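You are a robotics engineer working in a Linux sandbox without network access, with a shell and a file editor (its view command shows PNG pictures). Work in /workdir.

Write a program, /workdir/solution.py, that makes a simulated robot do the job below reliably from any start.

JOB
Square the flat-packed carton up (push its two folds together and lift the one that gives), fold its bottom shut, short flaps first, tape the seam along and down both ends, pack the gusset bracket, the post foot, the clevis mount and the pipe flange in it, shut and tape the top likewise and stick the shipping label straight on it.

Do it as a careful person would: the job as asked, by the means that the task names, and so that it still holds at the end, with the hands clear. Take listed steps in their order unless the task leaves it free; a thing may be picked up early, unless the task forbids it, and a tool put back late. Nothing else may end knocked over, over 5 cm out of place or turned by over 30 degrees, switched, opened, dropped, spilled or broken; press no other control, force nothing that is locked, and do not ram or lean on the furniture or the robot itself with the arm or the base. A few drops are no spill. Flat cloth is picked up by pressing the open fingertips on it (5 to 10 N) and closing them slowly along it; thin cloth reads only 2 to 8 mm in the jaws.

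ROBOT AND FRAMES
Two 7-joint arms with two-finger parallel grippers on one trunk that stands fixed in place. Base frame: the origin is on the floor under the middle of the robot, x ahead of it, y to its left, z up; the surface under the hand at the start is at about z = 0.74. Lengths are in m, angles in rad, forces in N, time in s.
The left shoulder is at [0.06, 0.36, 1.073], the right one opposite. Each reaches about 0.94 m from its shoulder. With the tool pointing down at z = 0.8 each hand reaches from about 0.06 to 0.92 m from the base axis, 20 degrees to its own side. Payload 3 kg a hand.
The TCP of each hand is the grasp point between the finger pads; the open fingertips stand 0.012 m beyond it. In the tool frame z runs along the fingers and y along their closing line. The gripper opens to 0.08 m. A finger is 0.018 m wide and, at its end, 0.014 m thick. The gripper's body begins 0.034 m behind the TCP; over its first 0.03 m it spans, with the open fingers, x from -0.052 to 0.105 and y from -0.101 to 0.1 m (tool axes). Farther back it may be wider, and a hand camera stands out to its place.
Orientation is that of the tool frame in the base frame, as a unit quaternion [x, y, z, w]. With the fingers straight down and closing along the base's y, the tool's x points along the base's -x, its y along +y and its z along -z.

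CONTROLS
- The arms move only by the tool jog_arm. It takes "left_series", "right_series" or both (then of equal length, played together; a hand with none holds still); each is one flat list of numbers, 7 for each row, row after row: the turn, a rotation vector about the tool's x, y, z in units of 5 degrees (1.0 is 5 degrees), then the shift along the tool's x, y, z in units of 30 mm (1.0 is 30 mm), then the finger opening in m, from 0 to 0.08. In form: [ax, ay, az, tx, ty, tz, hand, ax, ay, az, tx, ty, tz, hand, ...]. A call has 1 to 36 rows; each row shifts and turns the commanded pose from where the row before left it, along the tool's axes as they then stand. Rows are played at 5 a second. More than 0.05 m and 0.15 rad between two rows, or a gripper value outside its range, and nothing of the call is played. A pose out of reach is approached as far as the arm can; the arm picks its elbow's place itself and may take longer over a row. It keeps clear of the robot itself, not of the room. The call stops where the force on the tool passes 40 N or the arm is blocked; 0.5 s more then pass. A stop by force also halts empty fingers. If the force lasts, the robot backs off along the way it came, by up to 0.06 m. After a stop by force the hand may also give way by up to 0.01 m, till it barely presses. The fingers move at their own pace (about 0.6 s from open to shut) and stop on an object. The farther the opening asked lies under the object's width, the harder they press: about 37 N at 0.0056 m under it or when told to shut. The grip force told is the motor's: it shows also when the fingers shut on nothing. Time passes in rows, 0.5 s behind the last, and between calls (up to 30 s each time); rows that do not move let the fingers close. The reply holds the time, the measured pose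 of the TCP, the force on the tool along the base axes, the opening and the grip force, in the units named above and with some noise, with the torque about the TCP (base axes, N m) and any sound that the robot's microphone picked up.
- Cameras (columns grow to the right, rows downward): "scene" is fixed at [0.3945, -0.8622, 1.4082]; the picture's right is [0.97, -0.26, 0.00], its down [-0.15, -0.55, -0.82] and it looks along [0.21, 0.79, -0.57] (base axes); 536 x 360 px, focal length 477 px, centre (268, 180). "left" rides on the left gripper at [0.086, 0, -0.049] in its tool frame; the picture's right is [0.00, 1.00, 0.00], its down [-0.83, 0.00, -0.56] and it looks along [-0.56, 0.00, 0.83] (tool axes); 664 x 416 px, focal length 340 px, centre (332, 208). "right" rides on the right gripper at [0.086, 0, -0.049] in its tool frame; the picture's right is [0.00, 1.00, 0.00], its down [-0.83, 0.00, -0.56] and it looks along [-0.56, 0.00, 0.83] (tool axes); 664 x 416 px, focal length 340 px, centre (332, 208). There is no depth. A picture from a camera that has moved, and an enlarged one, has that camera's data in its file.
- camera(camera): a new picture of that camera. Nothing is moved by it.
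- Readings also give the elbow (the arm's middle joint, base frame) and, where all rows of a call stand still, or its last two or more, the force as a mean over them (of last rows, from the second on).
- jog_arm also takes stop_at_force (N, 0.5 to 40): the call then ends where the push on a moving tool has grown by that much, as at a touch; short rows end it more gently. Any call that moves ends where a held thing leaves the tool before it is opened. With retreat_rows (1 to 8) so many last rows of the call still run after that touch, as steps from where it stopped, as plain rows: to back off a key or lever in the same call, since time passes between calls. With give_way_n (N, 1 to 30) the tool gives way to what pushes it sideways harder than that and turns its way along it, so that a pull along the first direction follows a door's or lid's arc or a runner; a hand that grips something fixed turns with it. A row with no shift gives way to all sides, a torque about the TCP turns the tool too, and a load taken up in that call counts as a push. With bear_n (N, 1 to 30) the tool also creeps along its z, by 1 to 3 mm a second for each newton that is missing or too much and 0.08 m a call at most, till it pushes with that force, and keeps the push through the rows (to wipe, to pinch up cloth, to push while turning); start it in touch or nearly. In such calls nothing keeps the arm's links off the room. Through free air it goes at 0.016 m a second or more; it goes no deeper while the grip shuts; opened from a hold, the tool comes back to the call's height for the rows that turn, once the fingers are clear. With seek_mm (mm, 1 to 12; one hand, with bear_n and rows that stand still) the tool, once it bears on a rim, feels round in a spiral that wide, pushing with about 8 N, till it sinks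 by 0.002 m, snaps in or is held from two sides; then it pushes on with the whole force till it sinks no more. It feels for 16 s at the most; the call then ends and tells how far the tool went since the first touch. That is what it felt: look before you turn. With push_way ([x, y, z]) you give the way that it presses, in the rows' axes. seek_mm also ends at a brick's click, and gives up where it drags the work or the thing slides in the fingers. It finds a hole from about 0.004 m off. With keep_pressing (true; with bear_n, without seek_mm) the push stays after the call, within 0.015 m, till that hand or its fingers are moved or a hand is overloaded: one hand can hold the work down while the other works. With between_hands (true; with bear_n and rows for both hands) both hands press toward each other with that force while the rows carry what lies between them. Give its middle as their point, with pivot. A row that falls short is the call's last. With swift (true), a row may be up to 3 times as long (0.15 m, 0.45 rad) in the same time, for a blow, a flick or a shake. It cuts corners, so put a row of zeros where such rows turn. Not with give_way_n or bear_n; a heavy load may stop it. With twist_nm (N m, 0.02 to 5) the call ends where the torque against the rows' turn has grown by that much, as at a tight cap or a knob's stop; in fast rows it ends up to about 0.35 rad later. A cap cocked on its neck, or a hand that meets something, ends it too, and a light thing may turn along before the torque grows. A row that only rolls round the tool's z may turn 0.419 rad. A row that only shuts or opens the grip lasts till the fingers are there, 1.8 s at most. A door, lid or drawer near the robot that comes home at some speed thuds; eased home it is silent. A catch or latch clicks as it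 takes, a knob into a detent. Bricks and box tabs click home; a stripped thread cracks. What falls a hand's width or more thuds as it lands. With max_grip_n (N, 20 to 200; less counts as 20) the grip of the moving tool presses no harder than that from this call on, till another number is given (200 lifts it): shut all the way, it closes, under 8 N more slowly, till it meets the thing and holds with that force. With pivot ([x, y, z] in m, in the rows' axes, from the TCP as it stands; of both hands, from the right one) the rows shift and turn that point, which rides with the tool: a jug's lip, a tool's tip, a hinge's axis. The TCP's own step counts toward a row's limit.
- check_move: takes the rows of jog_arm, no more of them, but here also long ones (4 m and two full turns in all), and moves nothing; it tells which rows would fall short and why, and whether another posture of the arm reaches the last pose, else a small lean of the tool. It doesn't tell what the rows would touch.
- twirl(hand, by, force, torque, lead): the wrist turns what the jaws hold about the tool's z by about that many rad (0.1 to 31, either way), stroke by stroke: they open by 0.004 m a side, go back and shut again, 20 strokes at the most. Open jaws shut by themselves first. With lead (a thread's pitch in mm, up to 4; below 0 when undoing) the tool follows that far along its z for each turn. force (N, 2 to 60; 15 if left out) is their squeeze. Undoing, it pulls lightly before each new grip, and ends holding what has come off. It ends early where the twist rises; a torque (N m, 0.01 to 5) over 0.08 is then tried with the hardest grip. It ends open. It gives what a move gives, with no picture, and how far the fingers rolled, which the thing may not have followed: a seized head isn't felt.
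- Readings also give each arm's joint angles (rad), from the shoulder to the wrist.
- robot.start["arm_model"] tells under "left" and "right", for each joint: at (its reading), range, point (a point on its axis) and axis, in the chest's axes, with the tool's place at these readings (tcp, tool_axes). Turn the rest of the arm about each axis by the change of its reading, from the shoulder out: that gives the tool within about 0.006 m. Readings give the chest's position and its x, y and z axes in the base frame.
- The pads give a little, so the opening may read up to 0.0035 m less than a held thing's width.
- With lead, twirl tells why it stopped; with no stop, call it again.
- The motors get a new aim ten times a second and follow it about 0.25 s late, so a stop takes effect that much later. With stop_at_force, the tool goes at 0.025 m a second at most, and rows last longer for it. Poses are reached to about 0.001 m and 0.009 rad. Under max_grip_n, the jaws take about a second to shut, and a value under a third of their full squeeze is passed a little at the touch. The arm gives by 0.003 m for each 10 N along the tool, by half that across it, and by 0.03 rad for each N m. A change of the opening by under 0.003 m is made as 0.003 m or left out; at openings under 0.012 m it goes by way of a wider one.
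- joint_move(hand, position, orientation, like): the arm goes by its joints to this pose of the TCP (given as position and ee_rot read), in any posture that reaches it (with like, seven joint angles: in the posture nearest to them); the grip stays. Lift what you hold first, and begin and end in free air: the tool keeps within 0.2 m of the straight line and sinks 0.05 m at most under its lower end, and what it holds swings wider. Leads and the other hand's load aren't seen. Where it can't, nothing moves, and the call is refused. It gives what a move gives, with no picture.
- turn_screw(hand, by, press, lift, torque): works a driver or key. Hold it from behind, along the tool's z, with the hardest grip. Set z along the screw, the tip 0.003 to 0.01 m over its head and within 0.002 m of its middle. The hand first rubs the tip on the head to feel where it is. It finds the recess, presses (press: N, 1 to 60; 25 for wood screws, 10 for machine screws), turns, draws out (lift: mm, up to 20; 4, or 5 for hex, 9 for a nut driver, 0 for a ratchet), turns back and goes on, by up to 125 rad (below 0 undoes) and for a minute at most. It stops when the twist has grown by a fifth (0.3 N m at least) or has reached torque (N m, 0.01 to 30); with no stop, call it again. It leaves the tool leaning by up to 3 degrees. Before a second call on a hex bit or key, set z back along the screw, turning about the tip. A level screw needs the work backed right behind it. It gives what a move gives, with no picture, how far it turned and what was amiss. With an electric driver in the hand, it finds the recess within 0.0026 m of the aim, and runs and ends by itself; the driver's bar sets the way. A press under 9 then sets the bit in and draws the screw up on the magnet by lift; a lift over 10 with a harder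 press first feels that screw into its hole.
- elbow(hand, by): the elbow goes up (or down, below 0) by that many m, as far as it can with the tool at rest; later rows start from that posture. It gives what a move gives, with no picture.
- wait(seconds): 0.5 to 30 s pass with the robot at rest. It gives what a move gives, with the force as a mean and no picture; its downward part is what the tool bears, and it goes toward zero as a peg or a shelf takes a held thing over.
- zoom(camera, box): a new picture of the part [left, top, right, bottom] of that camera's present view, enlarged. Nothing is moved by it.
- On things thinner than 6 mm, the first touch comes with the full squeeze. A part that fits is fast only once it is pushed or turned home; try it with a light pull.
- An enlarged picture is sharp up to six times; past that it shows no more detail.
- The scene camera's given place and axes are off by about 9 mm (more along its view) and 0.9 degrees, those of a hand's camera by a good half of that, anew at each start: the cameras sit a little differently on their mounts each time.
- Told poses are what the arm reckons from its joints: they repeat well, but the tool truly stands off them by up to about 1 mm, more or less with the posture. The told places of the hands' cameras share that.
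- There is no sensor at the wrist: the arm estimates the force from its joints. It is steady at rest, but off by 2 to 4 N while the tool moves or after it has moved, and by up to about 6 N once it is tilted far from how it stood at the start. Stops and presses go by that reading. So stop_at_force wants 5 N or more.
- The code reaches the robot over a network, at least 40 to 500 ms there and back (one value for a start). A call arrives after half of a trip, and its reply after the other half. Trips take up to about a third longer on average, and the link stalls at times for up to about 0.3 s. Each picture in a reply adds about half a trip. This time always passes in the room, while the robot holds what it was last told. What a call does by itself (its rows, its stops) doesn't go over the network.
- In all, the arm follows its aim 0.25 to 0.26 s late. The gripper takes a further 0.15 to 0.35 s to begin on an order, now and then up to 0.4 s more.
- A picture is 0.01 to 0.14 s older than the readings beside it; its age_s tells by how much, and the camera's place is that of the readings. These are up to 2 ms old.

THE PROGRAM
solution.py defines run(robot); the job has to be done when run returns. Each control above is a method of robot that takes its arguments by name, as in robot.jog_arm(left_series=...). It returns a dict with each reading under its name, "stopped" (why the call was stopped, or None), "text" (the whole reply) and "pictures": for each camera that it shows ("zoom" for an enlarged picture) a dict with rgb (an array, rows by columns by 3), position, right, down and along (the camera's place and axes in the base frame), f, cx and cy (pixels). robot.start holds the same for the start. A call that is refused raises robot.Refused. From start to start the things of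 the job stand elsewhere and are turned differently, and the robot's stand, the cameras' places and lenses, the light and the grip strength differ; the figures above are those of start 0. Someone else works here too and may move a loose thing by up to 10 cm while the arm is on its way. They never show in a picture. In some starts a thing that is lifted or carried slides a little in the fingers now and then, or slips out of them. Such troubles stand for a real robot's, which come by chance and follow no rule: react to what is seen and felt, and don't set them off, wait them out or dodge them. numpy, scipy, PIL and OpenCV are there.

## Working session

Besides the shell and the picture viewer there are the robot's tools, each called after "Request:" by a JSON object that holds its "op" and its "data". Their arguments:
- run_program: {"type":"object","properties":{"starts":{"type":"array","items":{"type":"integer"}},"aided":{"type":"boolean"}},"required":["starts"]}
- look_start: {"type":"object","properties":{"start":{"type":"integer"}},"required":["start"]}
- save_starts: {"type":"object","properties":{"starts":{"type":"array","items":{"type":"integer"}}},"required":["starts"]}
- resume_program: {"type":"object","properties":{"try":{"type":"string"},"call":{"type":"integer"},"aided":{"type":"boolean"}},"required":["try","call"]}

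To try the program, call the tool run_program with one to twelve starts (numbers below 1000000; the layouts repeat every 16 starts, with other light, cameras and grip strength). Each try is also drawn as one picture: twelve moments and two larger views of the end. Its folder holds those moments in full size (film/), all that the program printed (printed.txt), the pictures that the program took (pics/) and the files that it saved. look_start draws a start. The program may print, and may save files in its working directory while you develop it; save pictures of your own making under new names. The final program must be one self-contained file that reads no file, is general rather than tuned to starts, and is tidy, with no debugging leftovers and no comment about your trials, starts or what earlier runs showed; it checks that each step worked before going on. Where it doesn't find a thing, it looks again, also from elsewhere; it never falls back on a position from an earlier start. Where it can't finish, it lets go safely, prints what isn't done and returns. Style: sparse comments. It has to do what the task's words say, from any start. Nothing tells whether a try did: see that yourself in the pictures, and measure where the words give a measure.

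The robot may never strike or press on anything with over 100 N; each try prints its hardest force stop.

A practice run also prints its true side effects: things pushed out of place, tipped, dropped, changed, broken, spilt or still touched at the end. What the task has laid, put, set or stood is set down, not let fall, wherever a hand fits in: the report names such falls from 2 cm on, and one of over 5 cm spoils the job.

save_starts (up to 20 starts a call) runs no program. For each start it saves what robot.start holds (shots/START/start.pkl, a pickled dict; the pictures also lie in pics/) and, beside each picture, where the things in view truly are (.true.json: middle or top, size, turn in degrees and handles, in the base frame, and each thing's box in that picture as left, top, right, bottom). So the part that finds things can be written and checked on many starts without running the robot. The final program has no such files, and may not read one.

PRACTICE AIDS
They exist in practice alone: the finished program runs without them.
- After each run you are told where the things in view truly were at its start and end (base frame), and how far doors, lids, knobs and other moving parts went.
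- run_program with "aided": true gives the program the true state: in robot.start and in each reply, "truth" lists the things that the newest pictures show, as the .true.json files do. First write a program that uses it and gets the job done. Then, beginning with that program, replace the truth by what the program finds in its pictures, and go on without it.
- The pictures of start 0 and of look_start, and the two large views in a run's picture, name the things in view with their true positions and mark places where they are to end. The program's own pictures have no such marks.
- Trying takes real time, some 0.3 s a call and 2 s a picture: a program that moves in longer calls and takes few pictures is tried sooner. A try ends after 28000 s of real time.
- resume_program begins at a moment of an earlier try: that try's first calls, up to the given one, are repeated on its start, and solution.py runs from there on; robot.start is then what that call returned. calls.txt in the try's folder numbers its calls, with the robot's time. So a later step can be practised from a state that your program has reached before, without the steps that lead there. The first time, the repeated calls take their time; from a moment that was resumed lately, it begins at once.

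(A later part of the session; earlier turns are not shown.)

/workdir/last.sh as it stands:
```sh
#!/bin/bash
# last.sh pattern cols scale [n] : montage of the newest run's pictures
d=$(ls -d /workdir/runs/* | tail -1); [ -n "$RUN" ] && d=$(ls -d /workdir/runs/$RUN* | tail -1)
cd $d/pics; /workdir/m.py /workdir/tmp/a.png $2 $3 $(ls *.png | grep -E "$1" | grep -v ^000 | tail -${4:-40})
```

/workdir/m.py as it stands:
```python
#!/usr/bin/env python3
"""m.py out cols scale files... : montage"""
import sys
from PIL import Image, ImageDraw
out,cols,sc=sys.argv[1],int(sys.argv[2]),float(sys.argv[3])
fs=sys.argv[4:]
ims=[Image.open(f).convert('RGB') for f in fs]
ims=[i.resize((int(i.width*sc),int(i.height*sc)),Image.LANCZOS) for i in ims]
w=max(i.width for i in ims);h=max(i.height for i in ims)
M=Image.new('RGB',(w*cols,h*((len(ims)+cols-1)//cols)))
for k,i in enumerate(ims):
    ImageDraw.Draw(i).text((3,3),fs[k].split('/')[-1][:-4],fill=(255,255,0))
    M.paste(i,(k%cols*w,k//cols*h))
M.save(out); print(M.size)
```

Request:
{"op": "resume_program", "data": {"try": "031_start10", "call": 107, "aided": true}}

```text
start 10: the program ran to its end; ended at 225 s after 13 calls; force stops 0; side effects: ship gun is still touched; picture: runs/034_start10/film.png
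truly, at the start (base frame, m): flat-packed carton middle [0.64, -0.175, 0.742], turned -90.0 degrees; gusset bracket middle [0.517, 0.029, 0.759], turned -105.0 degrees; flat-packed carton inside top [0.595, -0.175, 0.818], turned -90.0 degrees; post foot middle [0.511, 0.21, 0.759], turned -106.0 degrees; clevis mount middle [0.642, 0.018, 0.759], turned -134.0 degrees; pipe flange middle [0.655, 0.166, 0.758], turned 30.0 degrees; shipping label middle [0.75, 0.06, 0.815], turned -90.0 degrees; flat-packed carton back wall middle [0.64, -0.325, 0.751], turned to 178.0 degrees (shut 90.0, open 0.0); flat-packed carton back bottom flap middle [0.551, -0.325, 0.751], turned to 0.0 degrees (shut 90.0, open 0.0); flat-packed carton back top flap middle [0.729, -0.325, 0.751], turned to 0.0 degrees (shut 90.0, open 0.0); flat-packed carton front bottom flap middle [0.551, -0.175, 0.742], turned to 0.0 degrees (shut 90.0, open 0.0); flat-packed carton left wall middle [0.64, -0.145, 0.748], turned to 2.0 degrees (shut 90.0, open 0.0); flat-packed carton left bottom flap middle [0.555, -0.145, 0.748], turned to 0.0 degrees (shut 90.0, open 0.0); small crate middle [0.71, 0.33, 0.777], turned 1.0 degrees; flat-packed carton front top flap middle [0.729, -0.175, 0.742], turned to 0.0 degrees (shut 90.0, open 0.0); red tape gun middle [0.664, -0.573, 0.769], turned 5.0 degrees
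truly, at the end (base frame, m): flat-packed carton middle [0.57, -0.249, 0.866], turned -27.0 degrees; gusset bracket middle [0.517, 0.029, 0.759], turned -105.0 degrees; flat-packed carton inside top [0.605, -0.181, 0.911], turned -27.0 degrees; post foot middle [0.511, 0.21, 0.759], turned -106.0 degrees; pipe flange middle [0.655, 0.166, 0.758], turned 30.0 degrees; shipping label middle [0.75, 0.06, 0.815], turned -90.0 degrees; red tape gun middle [0.407, -0.076, 0.978], turned -31.0 degrees; flat-packed carton left bottom flap middle [0.546, -0.152, 0.913], turned to 90.0 degrees (shut 90.0, open 0.0); flat-packed carton left wall middle [0.513, -0.133, 0.866], turned to 87.4 degrees (shut 90.0, open 0.0); flat-packed carton back bottom flap middle [0.629, -0.15, 0.917], turned to 90.3 degrees (shut 90.0, open 0.0); flat-packed carton back wall middle [0.646, -0.116, 0.866], turned to 92.6 degrees (shut 90.0, open 0.0); flat-packed carton left top flap middle [0.513, -0.133, 0.782], turned to -1.2 degrees (shut 90.0, open 0.0); flat-packed carton front bottom flap middle [0.587, -0.215, 0.917], turned to 90.3 degrees (shut 90.0, open 0.0); flat-packed carton back top flap middle [0.646, -0.117, 0.778], turned to 1.5 degrees (shut 90.0, open 0.0); flat-packed carton right bottom flap middle [0.67, -0.213, 0.913], turned to 90.0 degrees (shut 90.0, open 0.0); flat-packed carton front top flap middle [0.57, -0.249, 0.778], turned to 0.0 degrees (shut 90.0, open 0.0)
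truly, parts that move: flat-packed carton back wall turns from 90 (shut) to 0 (open) degrees: 178 at the start, 92.6 to 178 on the way, 92.6 at the end; flat-packed carton back bottom flap turns from 90 (shut) to 0 (open) degrees: 0 at the start, 0 to 90.3 on the way, 90.3 at the end; flat-packed carton back top flap turns from 90 (shut) to 0 (open) degrees: 0 at the start, 0 to 1.5 on the way, 1.5 at the end; flat-packed carton front bottom flap turns from 90 (shut) to 0 (open) degrees: 0 at the start, 0 to 90.3 on the way, 90.3 at the end; flat-packed carton left wall turns from 90 (shut) to 0 (open) degrees: 2 at the start, 2 to 87.4 on the way, 87.4 at the end; flat-packed carton left bottom flap turns from 90 (shut) to 0 (open) degrees: 0 at the start, 0 to 90 on the way, 90 at the end; flat-packed carton front top flap turns from 90 (shut) to 0 (open) degrees: 0 at the start, -0.1 to 0.1 on the way, 0 at the end; flat-packed carton right bottom flap turns from 90 (shut) to 0 (open) degrees: 90 at the start, 90 to 90 on the way, 90 at the end
-0.115 -0.055 56 at [-116.    0.  -56.] F [-3.8 -6.7 -3.6] M 1.27 0.0222 C[0.565, -0.246, 0.866] y-28 t
-0.116 -0.055 48 at [-116.    1.  -55.] F [-2.8 -6.6 -4.5] M 1.16 0.0221 C[0.565, -0.246, 0.866] y-28 t
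   > heard: snap
-0.118 -0.055 40 at [-118.    0.  -54.] F [-3.  -6.1 -5. ] M 1.13 0.0221 C[0.565, -0.246, 0.866] y-28 t
-0.146 -0.08 50 at [-143.    0.  -79.] F [ 1.5 -7.9 -2.9] M 0.48 0.0232 C[0.57, -0.249, 0.866] y-27 t9
-0.17 -0.08 40 at [-165.   -0.  -78.] F [ 1.5 -9.5 -3.7] M 0.45 0.0232 C[0.57, -0.249, 0.866] y-27 t9
```

```bash
cd /workdir; ./last.sh 'zoom' 3 0.85
```

```text
(1692, 353)
```

View /workdir/tmp/a.png

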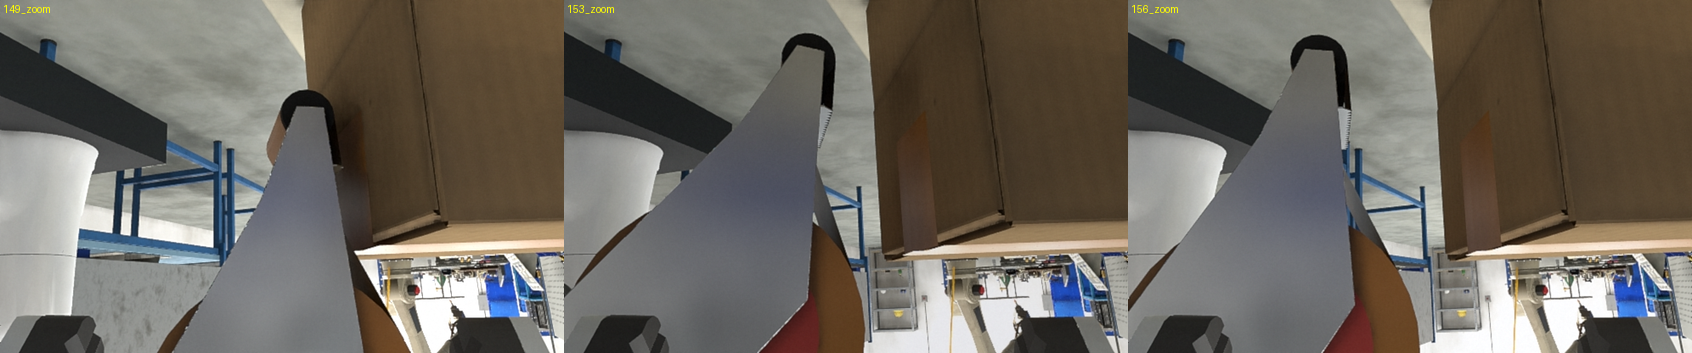

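```bash
cd /workdir && ls
```

```text
chk.py
kin.py
last.sh
lib0.py
lib1.py
lib2.py
lib3.py
m.py
pics
runs
shots
solution.py
start0
tmp
vt.py
```

```bash
cd /workdir && cat lib1.py lib2.py lib3.py
```

```text
import re, numpy as np, cv2
from scipy.spatial.transform import Rotation as Rot
X,Y,Z=np.eye(3)
MODEL={'left': {'at': [0.20228, 0.09913, 0.11921, 2.15112, -0.01536, 0.89239, 0.33022], 'range': [[-2.86234, 2.86234], [-1.72788, 1.72788], [-2.86234, 2.86234], [0.10472, 3.03687], [-2.86234, 2.86234], [-0.57596, 3.12414], [-3.64774, 2.07694]], 'point': [[0.06, 0.36, 0.0], [0.06, 0.36, 0.0], [0.0906, 0.3537, 0.3145], [0.1685, 0.3277, 0.3063], [0.5006, 0.2151, 0.1295], [0.5006, 0.2151, 0.1295], [0.5839, 0.1865, 0.0225]], 'axis': [[0.0, 0.0, -1.0], [0.201, 0.9796, 0.0], [-0.0969, 0.0199, -0.9951], [0.3155, 0.9488, -0.0118], [-0.7364, 0.2526, 0.6277], [0.3246, 0.9458, 0.0001], [0.0001, -0.0002, 1.0]], 'slides': [False, False, False, False, False, False, False], 'tcp': [0.5838, 0.1866, -0.0775], 'tool_axes': [[-1.0, 0.0004, 0.0001], [0.0004, 1.0, 0.0002], [-0.0001, 0.0002, -1.0]]}, 'right': {'at': [0.10943, 0.20665, 0.03421, 2.05635, -0.00855, 0.87877, 0.1487], 'range': [[-2.86234, 2.86234], [-1.72788, 1.72788], [-2.86234, 2.86234], [0.10472, 3.03687], [-2.86234, 2.86234], [-0.57596, 3.12414], [-3.64774, 2.07694]], 'point': [[0.06, -0.36, 0.0], [0.06, -0.36, 0.0], [0.1244, -0.3529, 0.3093], [0.2044, -0.3413, 0.2924], [0.5489, -0.2904, 0.1108], [0.5489, -0.2904, 0.1108], [0.6359, -0.2773, 0.0038]], 'axis': [[0.0, 0.0, 1.0], [-0.1093, 0.994, 0.0], [0.2039, 0.0224, 0.9787], [-0.1426, 0.9898, 0.007], [0.7614, 0.1142, -0.6382], [-0.1479, 0.989, 0.0005], [-0.0002, 0.0005, -1.0]], 'slides': [False, False, False, False, False, False, False], 'tcp': [0.6359, -0.2772, -0.0962], 'tool_axes':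 [[-1.0, 0.0003, 0.0002], [0.0003, 1.0, 0.0005], [-0.0002, 0.0005, -1.0]]}}
HANDS=('left','right')
def vec(*a): return np.array(a,float)
def unit(v):
    v=np.asarray(v,float); return v/np.linalg.norm(v)
def frame(z,y):
    z=unit(z); y=unit(np.asarray(y,float)-z*np.dot(y,z)); return np.column_stack([np.cross(y,z),y,z])
def rot(ax,deg): return Rot.from_rotvec(unit(ax)*np.radians(deg)).as_matrix()
DOWN=frame(-Z,Y)
def yawed(deg): return rot(Z,deg)@DOWN
def sin(d): return np.sin(np.radians(d))
def cos(d): return np.cos(np.radians(d))
class Arm:
    def __init__(s,model,base):
        s.at=np.array(model['at']); s.lim=np.array(model['range']); s.pt=np.array(model['point'])+base
        s.ax=np.array([unit(a) for a in model['axis']]); s.tcp=np.array(model['tcp'])+base
        s.R=Rot.from_matrix(np.array(model['tool_axes']).T).as_matrix()
    def fk(s,q):
        R=np.eye(3); t=np.zeros(3); P=[]; A=[]
        for p,a,r in zip(s.pt,s.ax,Rot.from_rotvec(s.ax*(q-s.at)[:,None]).as_matrix()):
            P.append(R@p+t); A.append(R@a); t=t+R@(p-r@p); R=R@r
        return R@s.tcp+t,R@s.R,np.array(P),np.array(A)
    def ik(s,p,Q,swing,q=None,n=60):
        """swing: degrees the elbow leans to the right of the upright"""
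        if q is None:
            best=[s.ik(p,Q,swing,np.array([0,.5,0,2,0,1.2,w]),n) for w in (0,-2.4,1.4)]
            return min(best,key=lambda r:max(r[1],.002)+1e-4*abs(r[0][6]+.785)+1e-4*abs(r[0][4]))
        q=q.copy()
        for i in range(n):
            x,R,P,A=s.fk(q); w=unit(P[5]-P[0]); side=unit(np.cross(w,Z)); nrm=side*cos(swing)-np.cross(side,w)*sin(swing)
            J=np.vstack([np.cross(A,x-P).T,.3*A.T,.3*np.r_[np.cross(A[:3],P[3]-P[:3])@nrm,0,0,0,0]])
            e=np.r_[p-x,.3*Rot.from_matrix(Q@R.T).as_rotvec(),-.3*(P[3]-P[0])@nrm]
            d=np.linalg.solve(J.T@J+3e-4*np.eye(7),J.T@e); q=np.clip(q+d*min(1,.25/(np.abs(d).max()+1e-9)),s.lim[:,0],s.lim[:,1])
            if np.abs(e).max()<3e-4: break
        return q,np.linalg.norm(e[:6])
class Abort(Exception): pass
class Bot:
    def __init__(s,r):
        s.r=r; s.last=r.start
        s.grip={h:float(np.clip(r.start[h+'_opening'],0,.08)) for h in HANDS}
        s.cmd={h:s.pose(h) for h in HANDS}
        m=r.start.get('arm_model') or MODEL
        s.arm={h:Arm(m[h],vec(0,0,1.073)) for h in HANDS}
    def move(s,h,p,R,swing=0):
        q,e=s.arm[h].ik(np.array(p,float),R,swing)
        if e>.003: print('ik',h,e,q.round(2))
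        s.last=s.r.joint_move(hand=h,position=[float(v) for v in p],orientation=[float(v) for v in Rot.from_matrix(R).as_quat()],like=[float(v) for v in q]); s.note()
        if s.last['stopped']: s.sync(h); s.show('ABORT'); s.q(); raise Abort()
        s.cmd[h]=(np.array(p,float),R)
    def q(s): print('   q',*[np.round(s.last[h+'_joint angles'],2) for h in HANDS],*[np.round(s.last[h+'_elbow'],2) for h in HANDS])
    def pose(s,h):
        return np.array(s.last[h+'_position']),Rot.from_quat(s.last[h+'_ee_rot']).as_matrix()
    def force(s,h): return np.array(s.last[h+'_force'])
    def sync(s,*hs):
        for h in hs: s.cmd[h]=s.pose(h)
    def rows(s,h,path):
        p,R=s.cmd[h]; out=[]
        for q,Q,g in path:
            out+= list(Rot.from_matrix(R.T@Q).as_rotvec()/np.radians(5))+list(R.T@(q-p)/.03)+[g]
            p,R=q,Q
        return [float(x) for x in out]
    def go(s,step=.045,turn=.14,tip={},kw={},**T):
        """T[hand] = waypoint or list of them; waypoint=(point,R[,grip]); tip[hand]=tool point that is meant"""
        T={h:list(t) if isinstance(t,list) else [t] for h,t in T.items()}
        m=max(map(len,T.values())); paths={h:[] for h in T}; off={h:np.array(tip.get(h,(0,0,0)),float) for h in T}
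        cur={h:(s.cmd[h][0]+s.cmd[h][1]@off[h],s.cmd[h][1],s.grip[h]) for h in T}
        for i in range(m):
            n=1; nxt={}
            for h in T:
                w=T[h][min(i,len(T[h])-1)]; p,R,g=cur[h]
                q=p if w[0] is None else np.array(w[0],float); Q=R if len(w)<2 or w[1] is None else w[1]
                nxt[h]=(q,Q,w[2] if len(w)>2 else g); a=Rot.from_matrix(R.T@Q).magnitude(); d=np.linalg.norm(q-p)
                n=max(n,int(np.ceil(max(d/step,a/turn,(d+a*np.linalg.norm(off[h]))/.048)-1e-9)))
            for h in T:
                p,R,_=cur[h]; q,Q,g=nxt[h]; rv=Rot.from_matrix(R.T@Q).as_rotvec()
                for k in range(1,n+1):
                    M=R@Rot.from_rotvec(rv*k/n).as_matrix(); paths[h].append((p+(q-p)*k/n-M@off[h],M,g))
            cur=nxt
        return s.play(paths,**kw)
    def play(s,paths,**kw):
        n=len(next(iter(paths.values()))); i=0; tries=0
        while i<n:
            part={h:paths[h][i:i+36] for h in paths}
            s.last=s.r.jog_arm(**{h+'_series':s.rows(h,part[h]) for h in paths},**kw)
            s.note()
            for h in paths: s.grip[h]=part[h][-1][2]
            if 'out of reach' in s.last['text']: s.last['stopped']=s.last['stopped'] or 'reach'
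            if s.last['stopped']:
                s.sync(*paths)
                if 'was blocked' in s.last['text'] and tries<3:
                    tries+=1; s.show('blocked'); s.q(); row=int(re.search(r'in row (\d+)',s.last['text'])[1])
                    i+=min(range(row),key=lambda j:sum(np.linalg.norm(part[h][j][0]-s.cmd[h][0]) for h in paths)); continue
                if 'stop_at_force' not in kw: s.show('ABORT'); s.q(); raise Abort()
                break
            for h in paths: s.cmd[h]=part[h][-1][:2]
            i+=36
        return s.last
    def note(s):
        for l in s.last['text'].split('\n'):
            if not l.startswith(('left_','right_','time','chest')) and 'joints allow' not in l and 'stops so far' not in l: print('   >',l[:170])
    def show(s,tag=''):
        L=s.last
        print(tag,'t%.0f'%L['time'],*[f"{h[0]}:{(np.array(L[h+'_position'])*1000).round().astype(int)} e{((s.pose(h)[0]-s.cmd[h][0])*1000).round().astype(int)} F{np.round(L[h+'_force']).astype(int)}" for h in HANDS],ang(L))
    def pic(s,cam):
        r=s.r.camera(camera=cam); s.last=dict(s.last,truth=r.get('truth',[])); return r['pictures'][cam]
def cam_pose(eye,target,right):
    a=unit(np.array(target)-np.array(eye)); r=unit(np.array(right,float)-a*np.dot(a,right)); d=np.cross(a,r)
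    C=np.column_stack([r,d,a]); Ct=np.column_stack([[0,1,0],unit([-.8275,0,-.5614]),unit([-.5614,0,.8275])])
    R=C@Ct.T
    return np.array(eye)-R@np.array([.086,0,-.049]),R
def proj(pic,P):
    d=np.asarray(P,float)-pic['position']; z=d@pic['along']
    return np.stack([pic['cx']+pic['f']*(d@pic['right'])/z,pic['cy']+pic['f']*(d@pic['down'])/z],-1)
def zoom_at(robot,cam,pic,P,size):
    u,v=proj(pic,P); z=(np.array(P)-pic['position'])@pic['along']; h=size*pic['f']/z/2; H,W=pic['rgb'].shape[:2]; w=h*W/H
    return robot.zoom(camera=cam,box=[int(max(0,u-w)),int(max(0,v-h)),int(min(W,u+w)),int(min(H,v+h))])
def T(reply):
    return {t['name'].replace('flat-packed carton','C').strip():t for t in reply.get('truth',[])}
def ang(reply):
    t=T(reply); s=''
    if 'C' in t: s+=f"C{t['C']['centre']} y{t['C']['yaw']:.0f} t{t['C']['tilt']} "
    for n in sorted(t):
        if 'now' in t[n] and (abs(t[n]['now'])>1): s+=''.join(w[0] if w not in('bottom',) else 'B' for w in n.split()[1:3])+f":{t[n]['now']:.0f} "
    return s
ROL=np.array([-.22,-.038,0])
def use(phi,az=90):
    z=vec(cos(az),sin(az),0); x=cos(phi)*Z+sin(phi)*np.cross(Z,z)
    return frame(z,np.cross(z,x))
def variant(robot):
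    F=[1.0385,.7396,.9068,1.0209,1.2576,.8749,.6964,2.1471]
    return int(np.argmin(np.abs(np.array(F)-float(np.sum(robot.start['pictures']['scene']['position'])))))
def run(robot):
    try: main(robot)
    except Abort: pass
A,B=.21,.15
TOP=.74
def look(b,*cams):
    t={}
    for c in cams:
        b.pic(c); t.update(T(b.last))
    return t
def brief(t):
    s=''
    if 'C' in t: s+=f"C{t['C']['centre']} y{t['C']['yaw']:.0f} t{t['C']['tilt']} "
    for n in sorted(t):
        if 'now' in t[n]: s+=''.join(w[0] if w not in('bottom',) else 'B' for w in n.split()[1:3])+f":{t[n]['now']:.0f} "
    return s
def open_up(b,O,psi,O2,psi2):
    tip={'left':(-.009,0,.012),'right':(.009,0,.012)}; D=yawed(-90)
    def at(th,O,psi,sq=.012,up=0):
        M=rot(Z,psi); t=max(11,min(th-42,33)); z=max(.744,.7415+.018*sin(t)); o=vec(O[0],O[1],up)
        return (o+M@vec(0,-sq/2,z),M@rot(X,-t)@D,.05),(o+M@vec(0,-.359+sq/2+B*(1-cos(th)),.7493+B*sin(th)),M@rot(X,18)@D,.05)
    def run(K,**k):
        P=[at(*a) for a in K]; b.go(left=[p[0] for p in P],right=[p[1] for p in P],tip=tip,**k)
    run([(0,O,psi,-.016,.15),(0,O,psi,-.016,.02)])
    run([(0,O,psi,-.016,0)],step=.008)
    run([(0,O,psi)],step=.005)
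    run([(t,O,psi,.012,max(0,t-32)*.0004) for t in range(4,49,4)],step=.012); b.show('open')
    O=np.array(O);O2=np.array(O2)
    run([(48,O+(O2-O)*k,psi+(psi2-psi)*k,.012,.0064) for k in np.linspace(0,1,13)[1:]],step=.02); b.show('turned')
    run([(t,O2,psi2,.012,.003) for t in list(range(52,85,4))+list(range(78,35,-6))+[32]],step=.012); b.show('back')
    M=rot(Z,psi2); l=b.cmd['left'][0]; r=b.cmd['right'][0]
    b.go(left=[(l+M@vec(0,.02,.01),None),(l+M@vec(0,.04,.15),M@D),((.45,.2,1.05),DOWN,.08)],right=[(r+M@vec(0,-.02,.01),None),(r+vec(0,0,.12),M@D),((.55,-.42,1.05),DOWN,.08)])
def stand(b,centre,e2,C,th):
    """centre: middle of the upper bottom flap, e2: tube axis"""
    az=np.degrees(np.arctan2(e2[1],e2[0])); e1=np.cross(e2,Z)
    R=rot(Z,az-90)@rot(X,62)@DOWN; off=-.04
    p=centre-e2*.0175+e1*off+Z*.012
    b.go(right=[(p-e2*.08+Z*.12,R,.07),(p-e2*.06+Z*.005,R)]); b.show('pre')
    b.go(right=(p-Z*.005,R),step=.02); b.go(right=[(p,R,.035),(p,R,0),(p,R,0)]); b.show('pinch'); print(b.last['right_opening'])
    q=vec(C[0]+B*cos(th)/2+off,C[1]+B*sin(th)/2,TOP+.25-.018)
    b.go(right=[(p+Z*.08,R),(p+Z*.17,rot(Z,az-90)@rot(X,35)@DOWN),(q+Z*.04,DOWN)],step=.025,turn=.1); b.show('hang'); b.pic('scene')
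    b.go(right=(q-Z*.015,DOWN),step=.006,kw=dict(stop_at_force=6)); b.show('down')
    b.go(right=[(None,None,.05)]*3); b.go(right=[(b.cmd['right'][0]+Z*.08,None,.08)])

SIDE={'left':1,'right':-1}
def state(t):
    """centre, heading, corner angle of the standing carton, from truth"""
    f=t['C']; psi=f['yaw']
    th=[t[n]['now'] if 'back' not in n else 180-t[n]['now'] for n in t if n.endswith('wall')][0]
    return vec(*f['centre'][:2],0)+rot(Z,psi)@vec(B*cos(th)/2,B*sin(th)/2+.0018,0),psi,th
def flap_pose(h,C,psi,th,t,hz,r=.058,dx=.02,inward=0,back=0,g=0):
    s=SIDE[h]; M=rot(Z,psi)
    p=C+M@vec(s*(B*cos(th)/2+dx),s*(B*sin(th)/2+.0018+(r+back)*sin(t)-inward),hz+(r+back)*cos(t))
    return p,M@rot(X,-s*t)@DOWN,g
def both(b,K,f=flap_pose,step=.02,turn=.1,tip={},kw={}):
    return b.go(step=step,turn=turn,tip=tip,kw=kw,**{h:[f(h,**k) for k in K] for h in HANDS})
def short_pose(h,C,psi,hz,s,z,side=.015,t=12):
    k=SIDE[h]; M=rot(Z,psi); R=rot(X,-k*t)@yawed(90*k)
    return C+M@(vec(-k*(A/2+.054-s),k*side,hz-.0035+z+.002)-R[:,2]*.012),M@R,.08
def fold_short(b,C,psi,hz,deep=.03):
    k=dict(C=C,psi=psi,hz=hz)
    both(b,[dict(k,s=-.02,z=.11)],short_pose,step=.04,turn=.14); b.show('over')
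    both(b,[dict(k,s=s,z=z) for s,z in((-.015,.055),(.02,.05),(.042,.035),(.042,0),(.042,-deep),(.042,-deep),(.042,-deep))],short_pose,step=.012); b.show('short')
    both(b,[dict(k,s=.042,z=.03),dict(k,s=.03,z=.11)],short_pose,step=.02); b.show('up')
def long_pose(h,C,psi,hz,a,r,gap=0,t=45,dx=0,g=.05):
    k=SIDE[h]; M=rot(Z,psi); R=rot(X,-k*t)@yawed(-90*k)
    u=vec(0,-k*sin(a),cos(a)); n=vec(0,k*cos(a),sin(a))
    e=vec(dx,k*(B/2+.0018),hz)+u*r+n*(.0018+gap+.009*abs(R[:,0]@n))
    return C+M@(e-R[:,2]*.012),M@R,g
def fold_long(b,C,psi,hz):
    k=dict(C=C,psi=psi,hz=hz)
    both(b,[dict(k,a=-30,r=.15,t=20),dict(k,a=-45,r=.11,gap=.015),dict(k,a=-45,r=.062,gap=.012)],long_pose,step=.03,turn=.14); b.show('under')
    both(b,[dict(k,a=a,r=.062-max(0,a)/90*.015) for a in range(-40,91,10)]+[dict(k,a=90,r=.047)]*3,long_pose,step=.012); b.show('long')
    both(b,[dict(k,a=a,r=.047) for a in range(80,29,-10)]+[dict(k,a=20,r=.06,gap=.03),dict(k,a=0,r=.12,gap=.06,t=20)],long_pose,step=.02); b.show('off')
PAD=(0,0,.003)
def end_pose(h,C,psi,hz,a,r,gap=0,t=18,g=.06):
    M=rot(Z,psi+(0 if h=='left' else 180)); u=vec(sin(a),0,cos(a)); n=vec(-cos(a),0,sin(a))
    return C+M@(vec(-A/2-.0018,0,hz-.0035)+u*r+n*(.012+gap)),M@rot(Y,-t if h=='left' else -t*.5)@DOWN,g
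TIPS={'left':PAD,'right':PAD}
HALF={0:A/2+.0018,180:A/2+.0018,90:B/2+.0018,-90:B/2+.0018}
class Box:
    def __init__(s,C,psi,hz): s.C=np.array(C,float); s.psi=psi; s.hz=hz
    def at(s,a,b,z=0): return s.C+rot(Z,s.psi)@vec(a,b,s.hz+z)
    def tips(s,side,a,r,gap=0,t=20,g=.06,along=0,face=1):
        M=rot(Z,s.psi+side+180); u=vec(sin(a),0,cos(a)); n=vec(-cos(a),0,sin(a))
        return s.C+M@(vec(-HALF[side],along,s.hz-(.0035 if side%180==0 else 0))+u*r+face*n*(.012+gap)),M@rot(Y,-t)@DOWN,g
def pads(b,step=.012,**k): return b.go(step=step,tip=TIPS,**k)
def place(b,**P):
    b.go(**{h:(vec(*b.cmd[h][0][:2],max(b.cmd[h][0][2],1.07)),None) for h in P})
    for h in P:
        p,R,g=P[h]; b.move(h,vec(p[0],p[1],max(p[2],1.07)),R,30 if h=='right' else 0)
def stand(b,centre,e2,C,psi,th):
    az=np.degrees(np.arctan2(e2[1],e2[0])); e1=np.cross(e2,Z)
    R=rot(Z,az-90)@rot(X,62)@DOWN; off=-.04
    p=centre-e2*.0175+e1*off+Z*.012
    b.go(right=[(p-e2*.08+Z*.12,R,.07),(p-e2*.06+Z*.005,R)])
    b.go(right=(p-Z*.005,R),step=.02); b.go(right=[(p,R,.035),(p,R,0),(p,R,0)]); b.show('pinch'); print(b.last['right_opening'])
    q=C+rot(Z,psi)@vec(B*cos(th)/2+off,B*sin(th)/2,TOP+.25-.018); D=yawed(psi)
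    b.go(right=[(p+Z*.08,R),(p+Z*.17,rot(Z,az-90)@rot(X,35)@DOWN),(q+Z*.04,D)],step=.025,turn=.1)
    b.go(right=(q-Z*.015,D),step=.006,kw=dict(stop_at_force=6)); b.show('down')
    b.go(right=[(None,None,.05)]*3); b.go(right=[(b.cmd['right'][0]+Z*.08,None,.08)])
def nip(h,C,psi,th,t=10,r=.056,g=0,hz=.917):
    k=-SIDE[h]; M=rot(Z,psi+th-90); R=M@rot(Y,k*t)@yawed(90*k)
    return C+rot(Z,psi)@vec(k*A/2,0,hz-.0035)+M@vec(k*(.0018+r*sin(t)),0,r*cos(t)),R,g
def shear(b,C,psi,th,C0,psi0):
    k=dict(C=C,psi=psi,th=th)
    place(b,**{h:nip(h,r=.15,t=0,**k) for h in ('right','left')})
    both(b,[dict(k,t=0,r=.11,g=.05),dict(k,t=0,g=.05)],nip,step=.025); b.show('at')
    both(b,[dict(k,t=0,g=.02),dict(k,t=0),dict(k,t=0),dict(k)],nip); b.show('pinch'); print(b.last['left_opening'],b.last['right_opening'])
    both(b,[dict(k,C=C+(C0-C)*f,psi=psi+(psi0-psi)*f,th=th+(133-th)*f) for f in np.linspace(0,1,13)],nip); b.show(133); print(b.last['left_moment'],b.last['right_moment'],b.last['left_opening'],b.last['right_opening'])
    k.update(C=C0,psi=psi0)
    both(b,[dict(k,th=a) for a in np.linspace(133,90,7)],nip); b.show(90); k.update(th=90)
    both(b,[dict(k,g=.02),dict(k,g=.04),dict(k,g=.04,r=.13)],nip); b.show('free')
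def spread(b,x):
    def P(*K): return {h:[x.tips(s,face=-1,**k) for k in K] for h,s in (('left',90),('right',-90))}
    place(b,**{h:v[0] for h,v in P(dict(a=0,r=.15,gap=.01,t=18)).items()})
    pads(b,.03,**P(dict(a=0,r=.11,gap=.006,t=18),dict(a=0,r=.058,gap=.006,t=18)))
    pads(b,**P(*[dict(a=-a,r=.055,t=15) for a in range(0,111,10)])); b.show('spread')
    pads(b,.02,**P(*[dict(a=-a,r=.055,t=15) for a in (80,50,30)],dict(a=-10,r=.15))); b.show('off')
def short_flaps(b,x):
    def P(*K): return {h:[x.tips(s,t=t,**k) for k in K] for h,s,t in (('left',180,24),('right',0,14))}
    place(b,**{h:v[0] for h,v in P(dict(a=0,r=.15,gap=.01)).items()})
    pads(b,.03,**P(dict(a=0,r=.11,gap=.015),dict(a=0,r=.06,gap=.015)))
    pads(b,**P(*[dict(a=a,r=.06-a/90*.011) for a in range(0,121,10)])); b.show('short')
    pads(b,.02,**P(*[dict(a=a,r=.047) for a in (90,65,40)],dict(a=10,r=.15))); b.show('off')
def long_flaps(b,x):
    R=yawed(x.psi-90)
    F=lambda a,r=.06,**k:x.tips(-90,a,r,**dict(dict(t=32,along=-.03,g=.05),**k))
    K=lambda a,r=.06,**k:x.tips(90,a,r,**dict(dict(t=28,along=-.0,g=.05),**k))
    place(b,right=F(-25,.2),left=(x.at(0,.048,.15),R,.08))
    pads(b,.03,left=(x.at(0,.048,.065),R,.08),right=[F(-45,.14,gap=.01),F(-60,.11,gap=.015),F(-60,.072,gap=.008)]); b.show('ready')
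    pads(b,.008,left=(x.at(0,.048,.0055),R,.08)); b.show('held')
    pads(b,right=[F(a,.068-max(0,a+20)/110*.026) for a in range(-60,61,10)]); b.show('front')
    pads(b,.02,left=[(x.at(0,.055,.09),R),K(-25,.15)],right=[F(60,.049),F(75,.045),F(92,.042)]); b.show('front')
    pads(b,.03,left=[K(-45,.14,gap=.01),K(-60,.11,gap=.015),K(-60,.072,gap=.008)]); b.show('ready')
    pads(b,left=[K(a,.068-max(0,a+20)/110*.026) for a in range(-60,91,10)]); b.show('back')
    pads(b,.02,left=[K(a,.045) for a in (70,50,25)]+[K(0,.15)],right=[F(a,.045) for a in (70,50,25)]+[F(0,.15)]); b.show('off')
def hold(b,x,e=-.07):
    R=rot(Z,x.psi)@rot(Y,-20)@DOWN
    place(b,left=(x.at(e-.03,0,.15),R,.08))
    pads(b,.03,left=(x.at(e,0,.075),R,.08)); pads(b,.008,left=(x.at(e,0,.008),R,.08)); b.show('hold')
```

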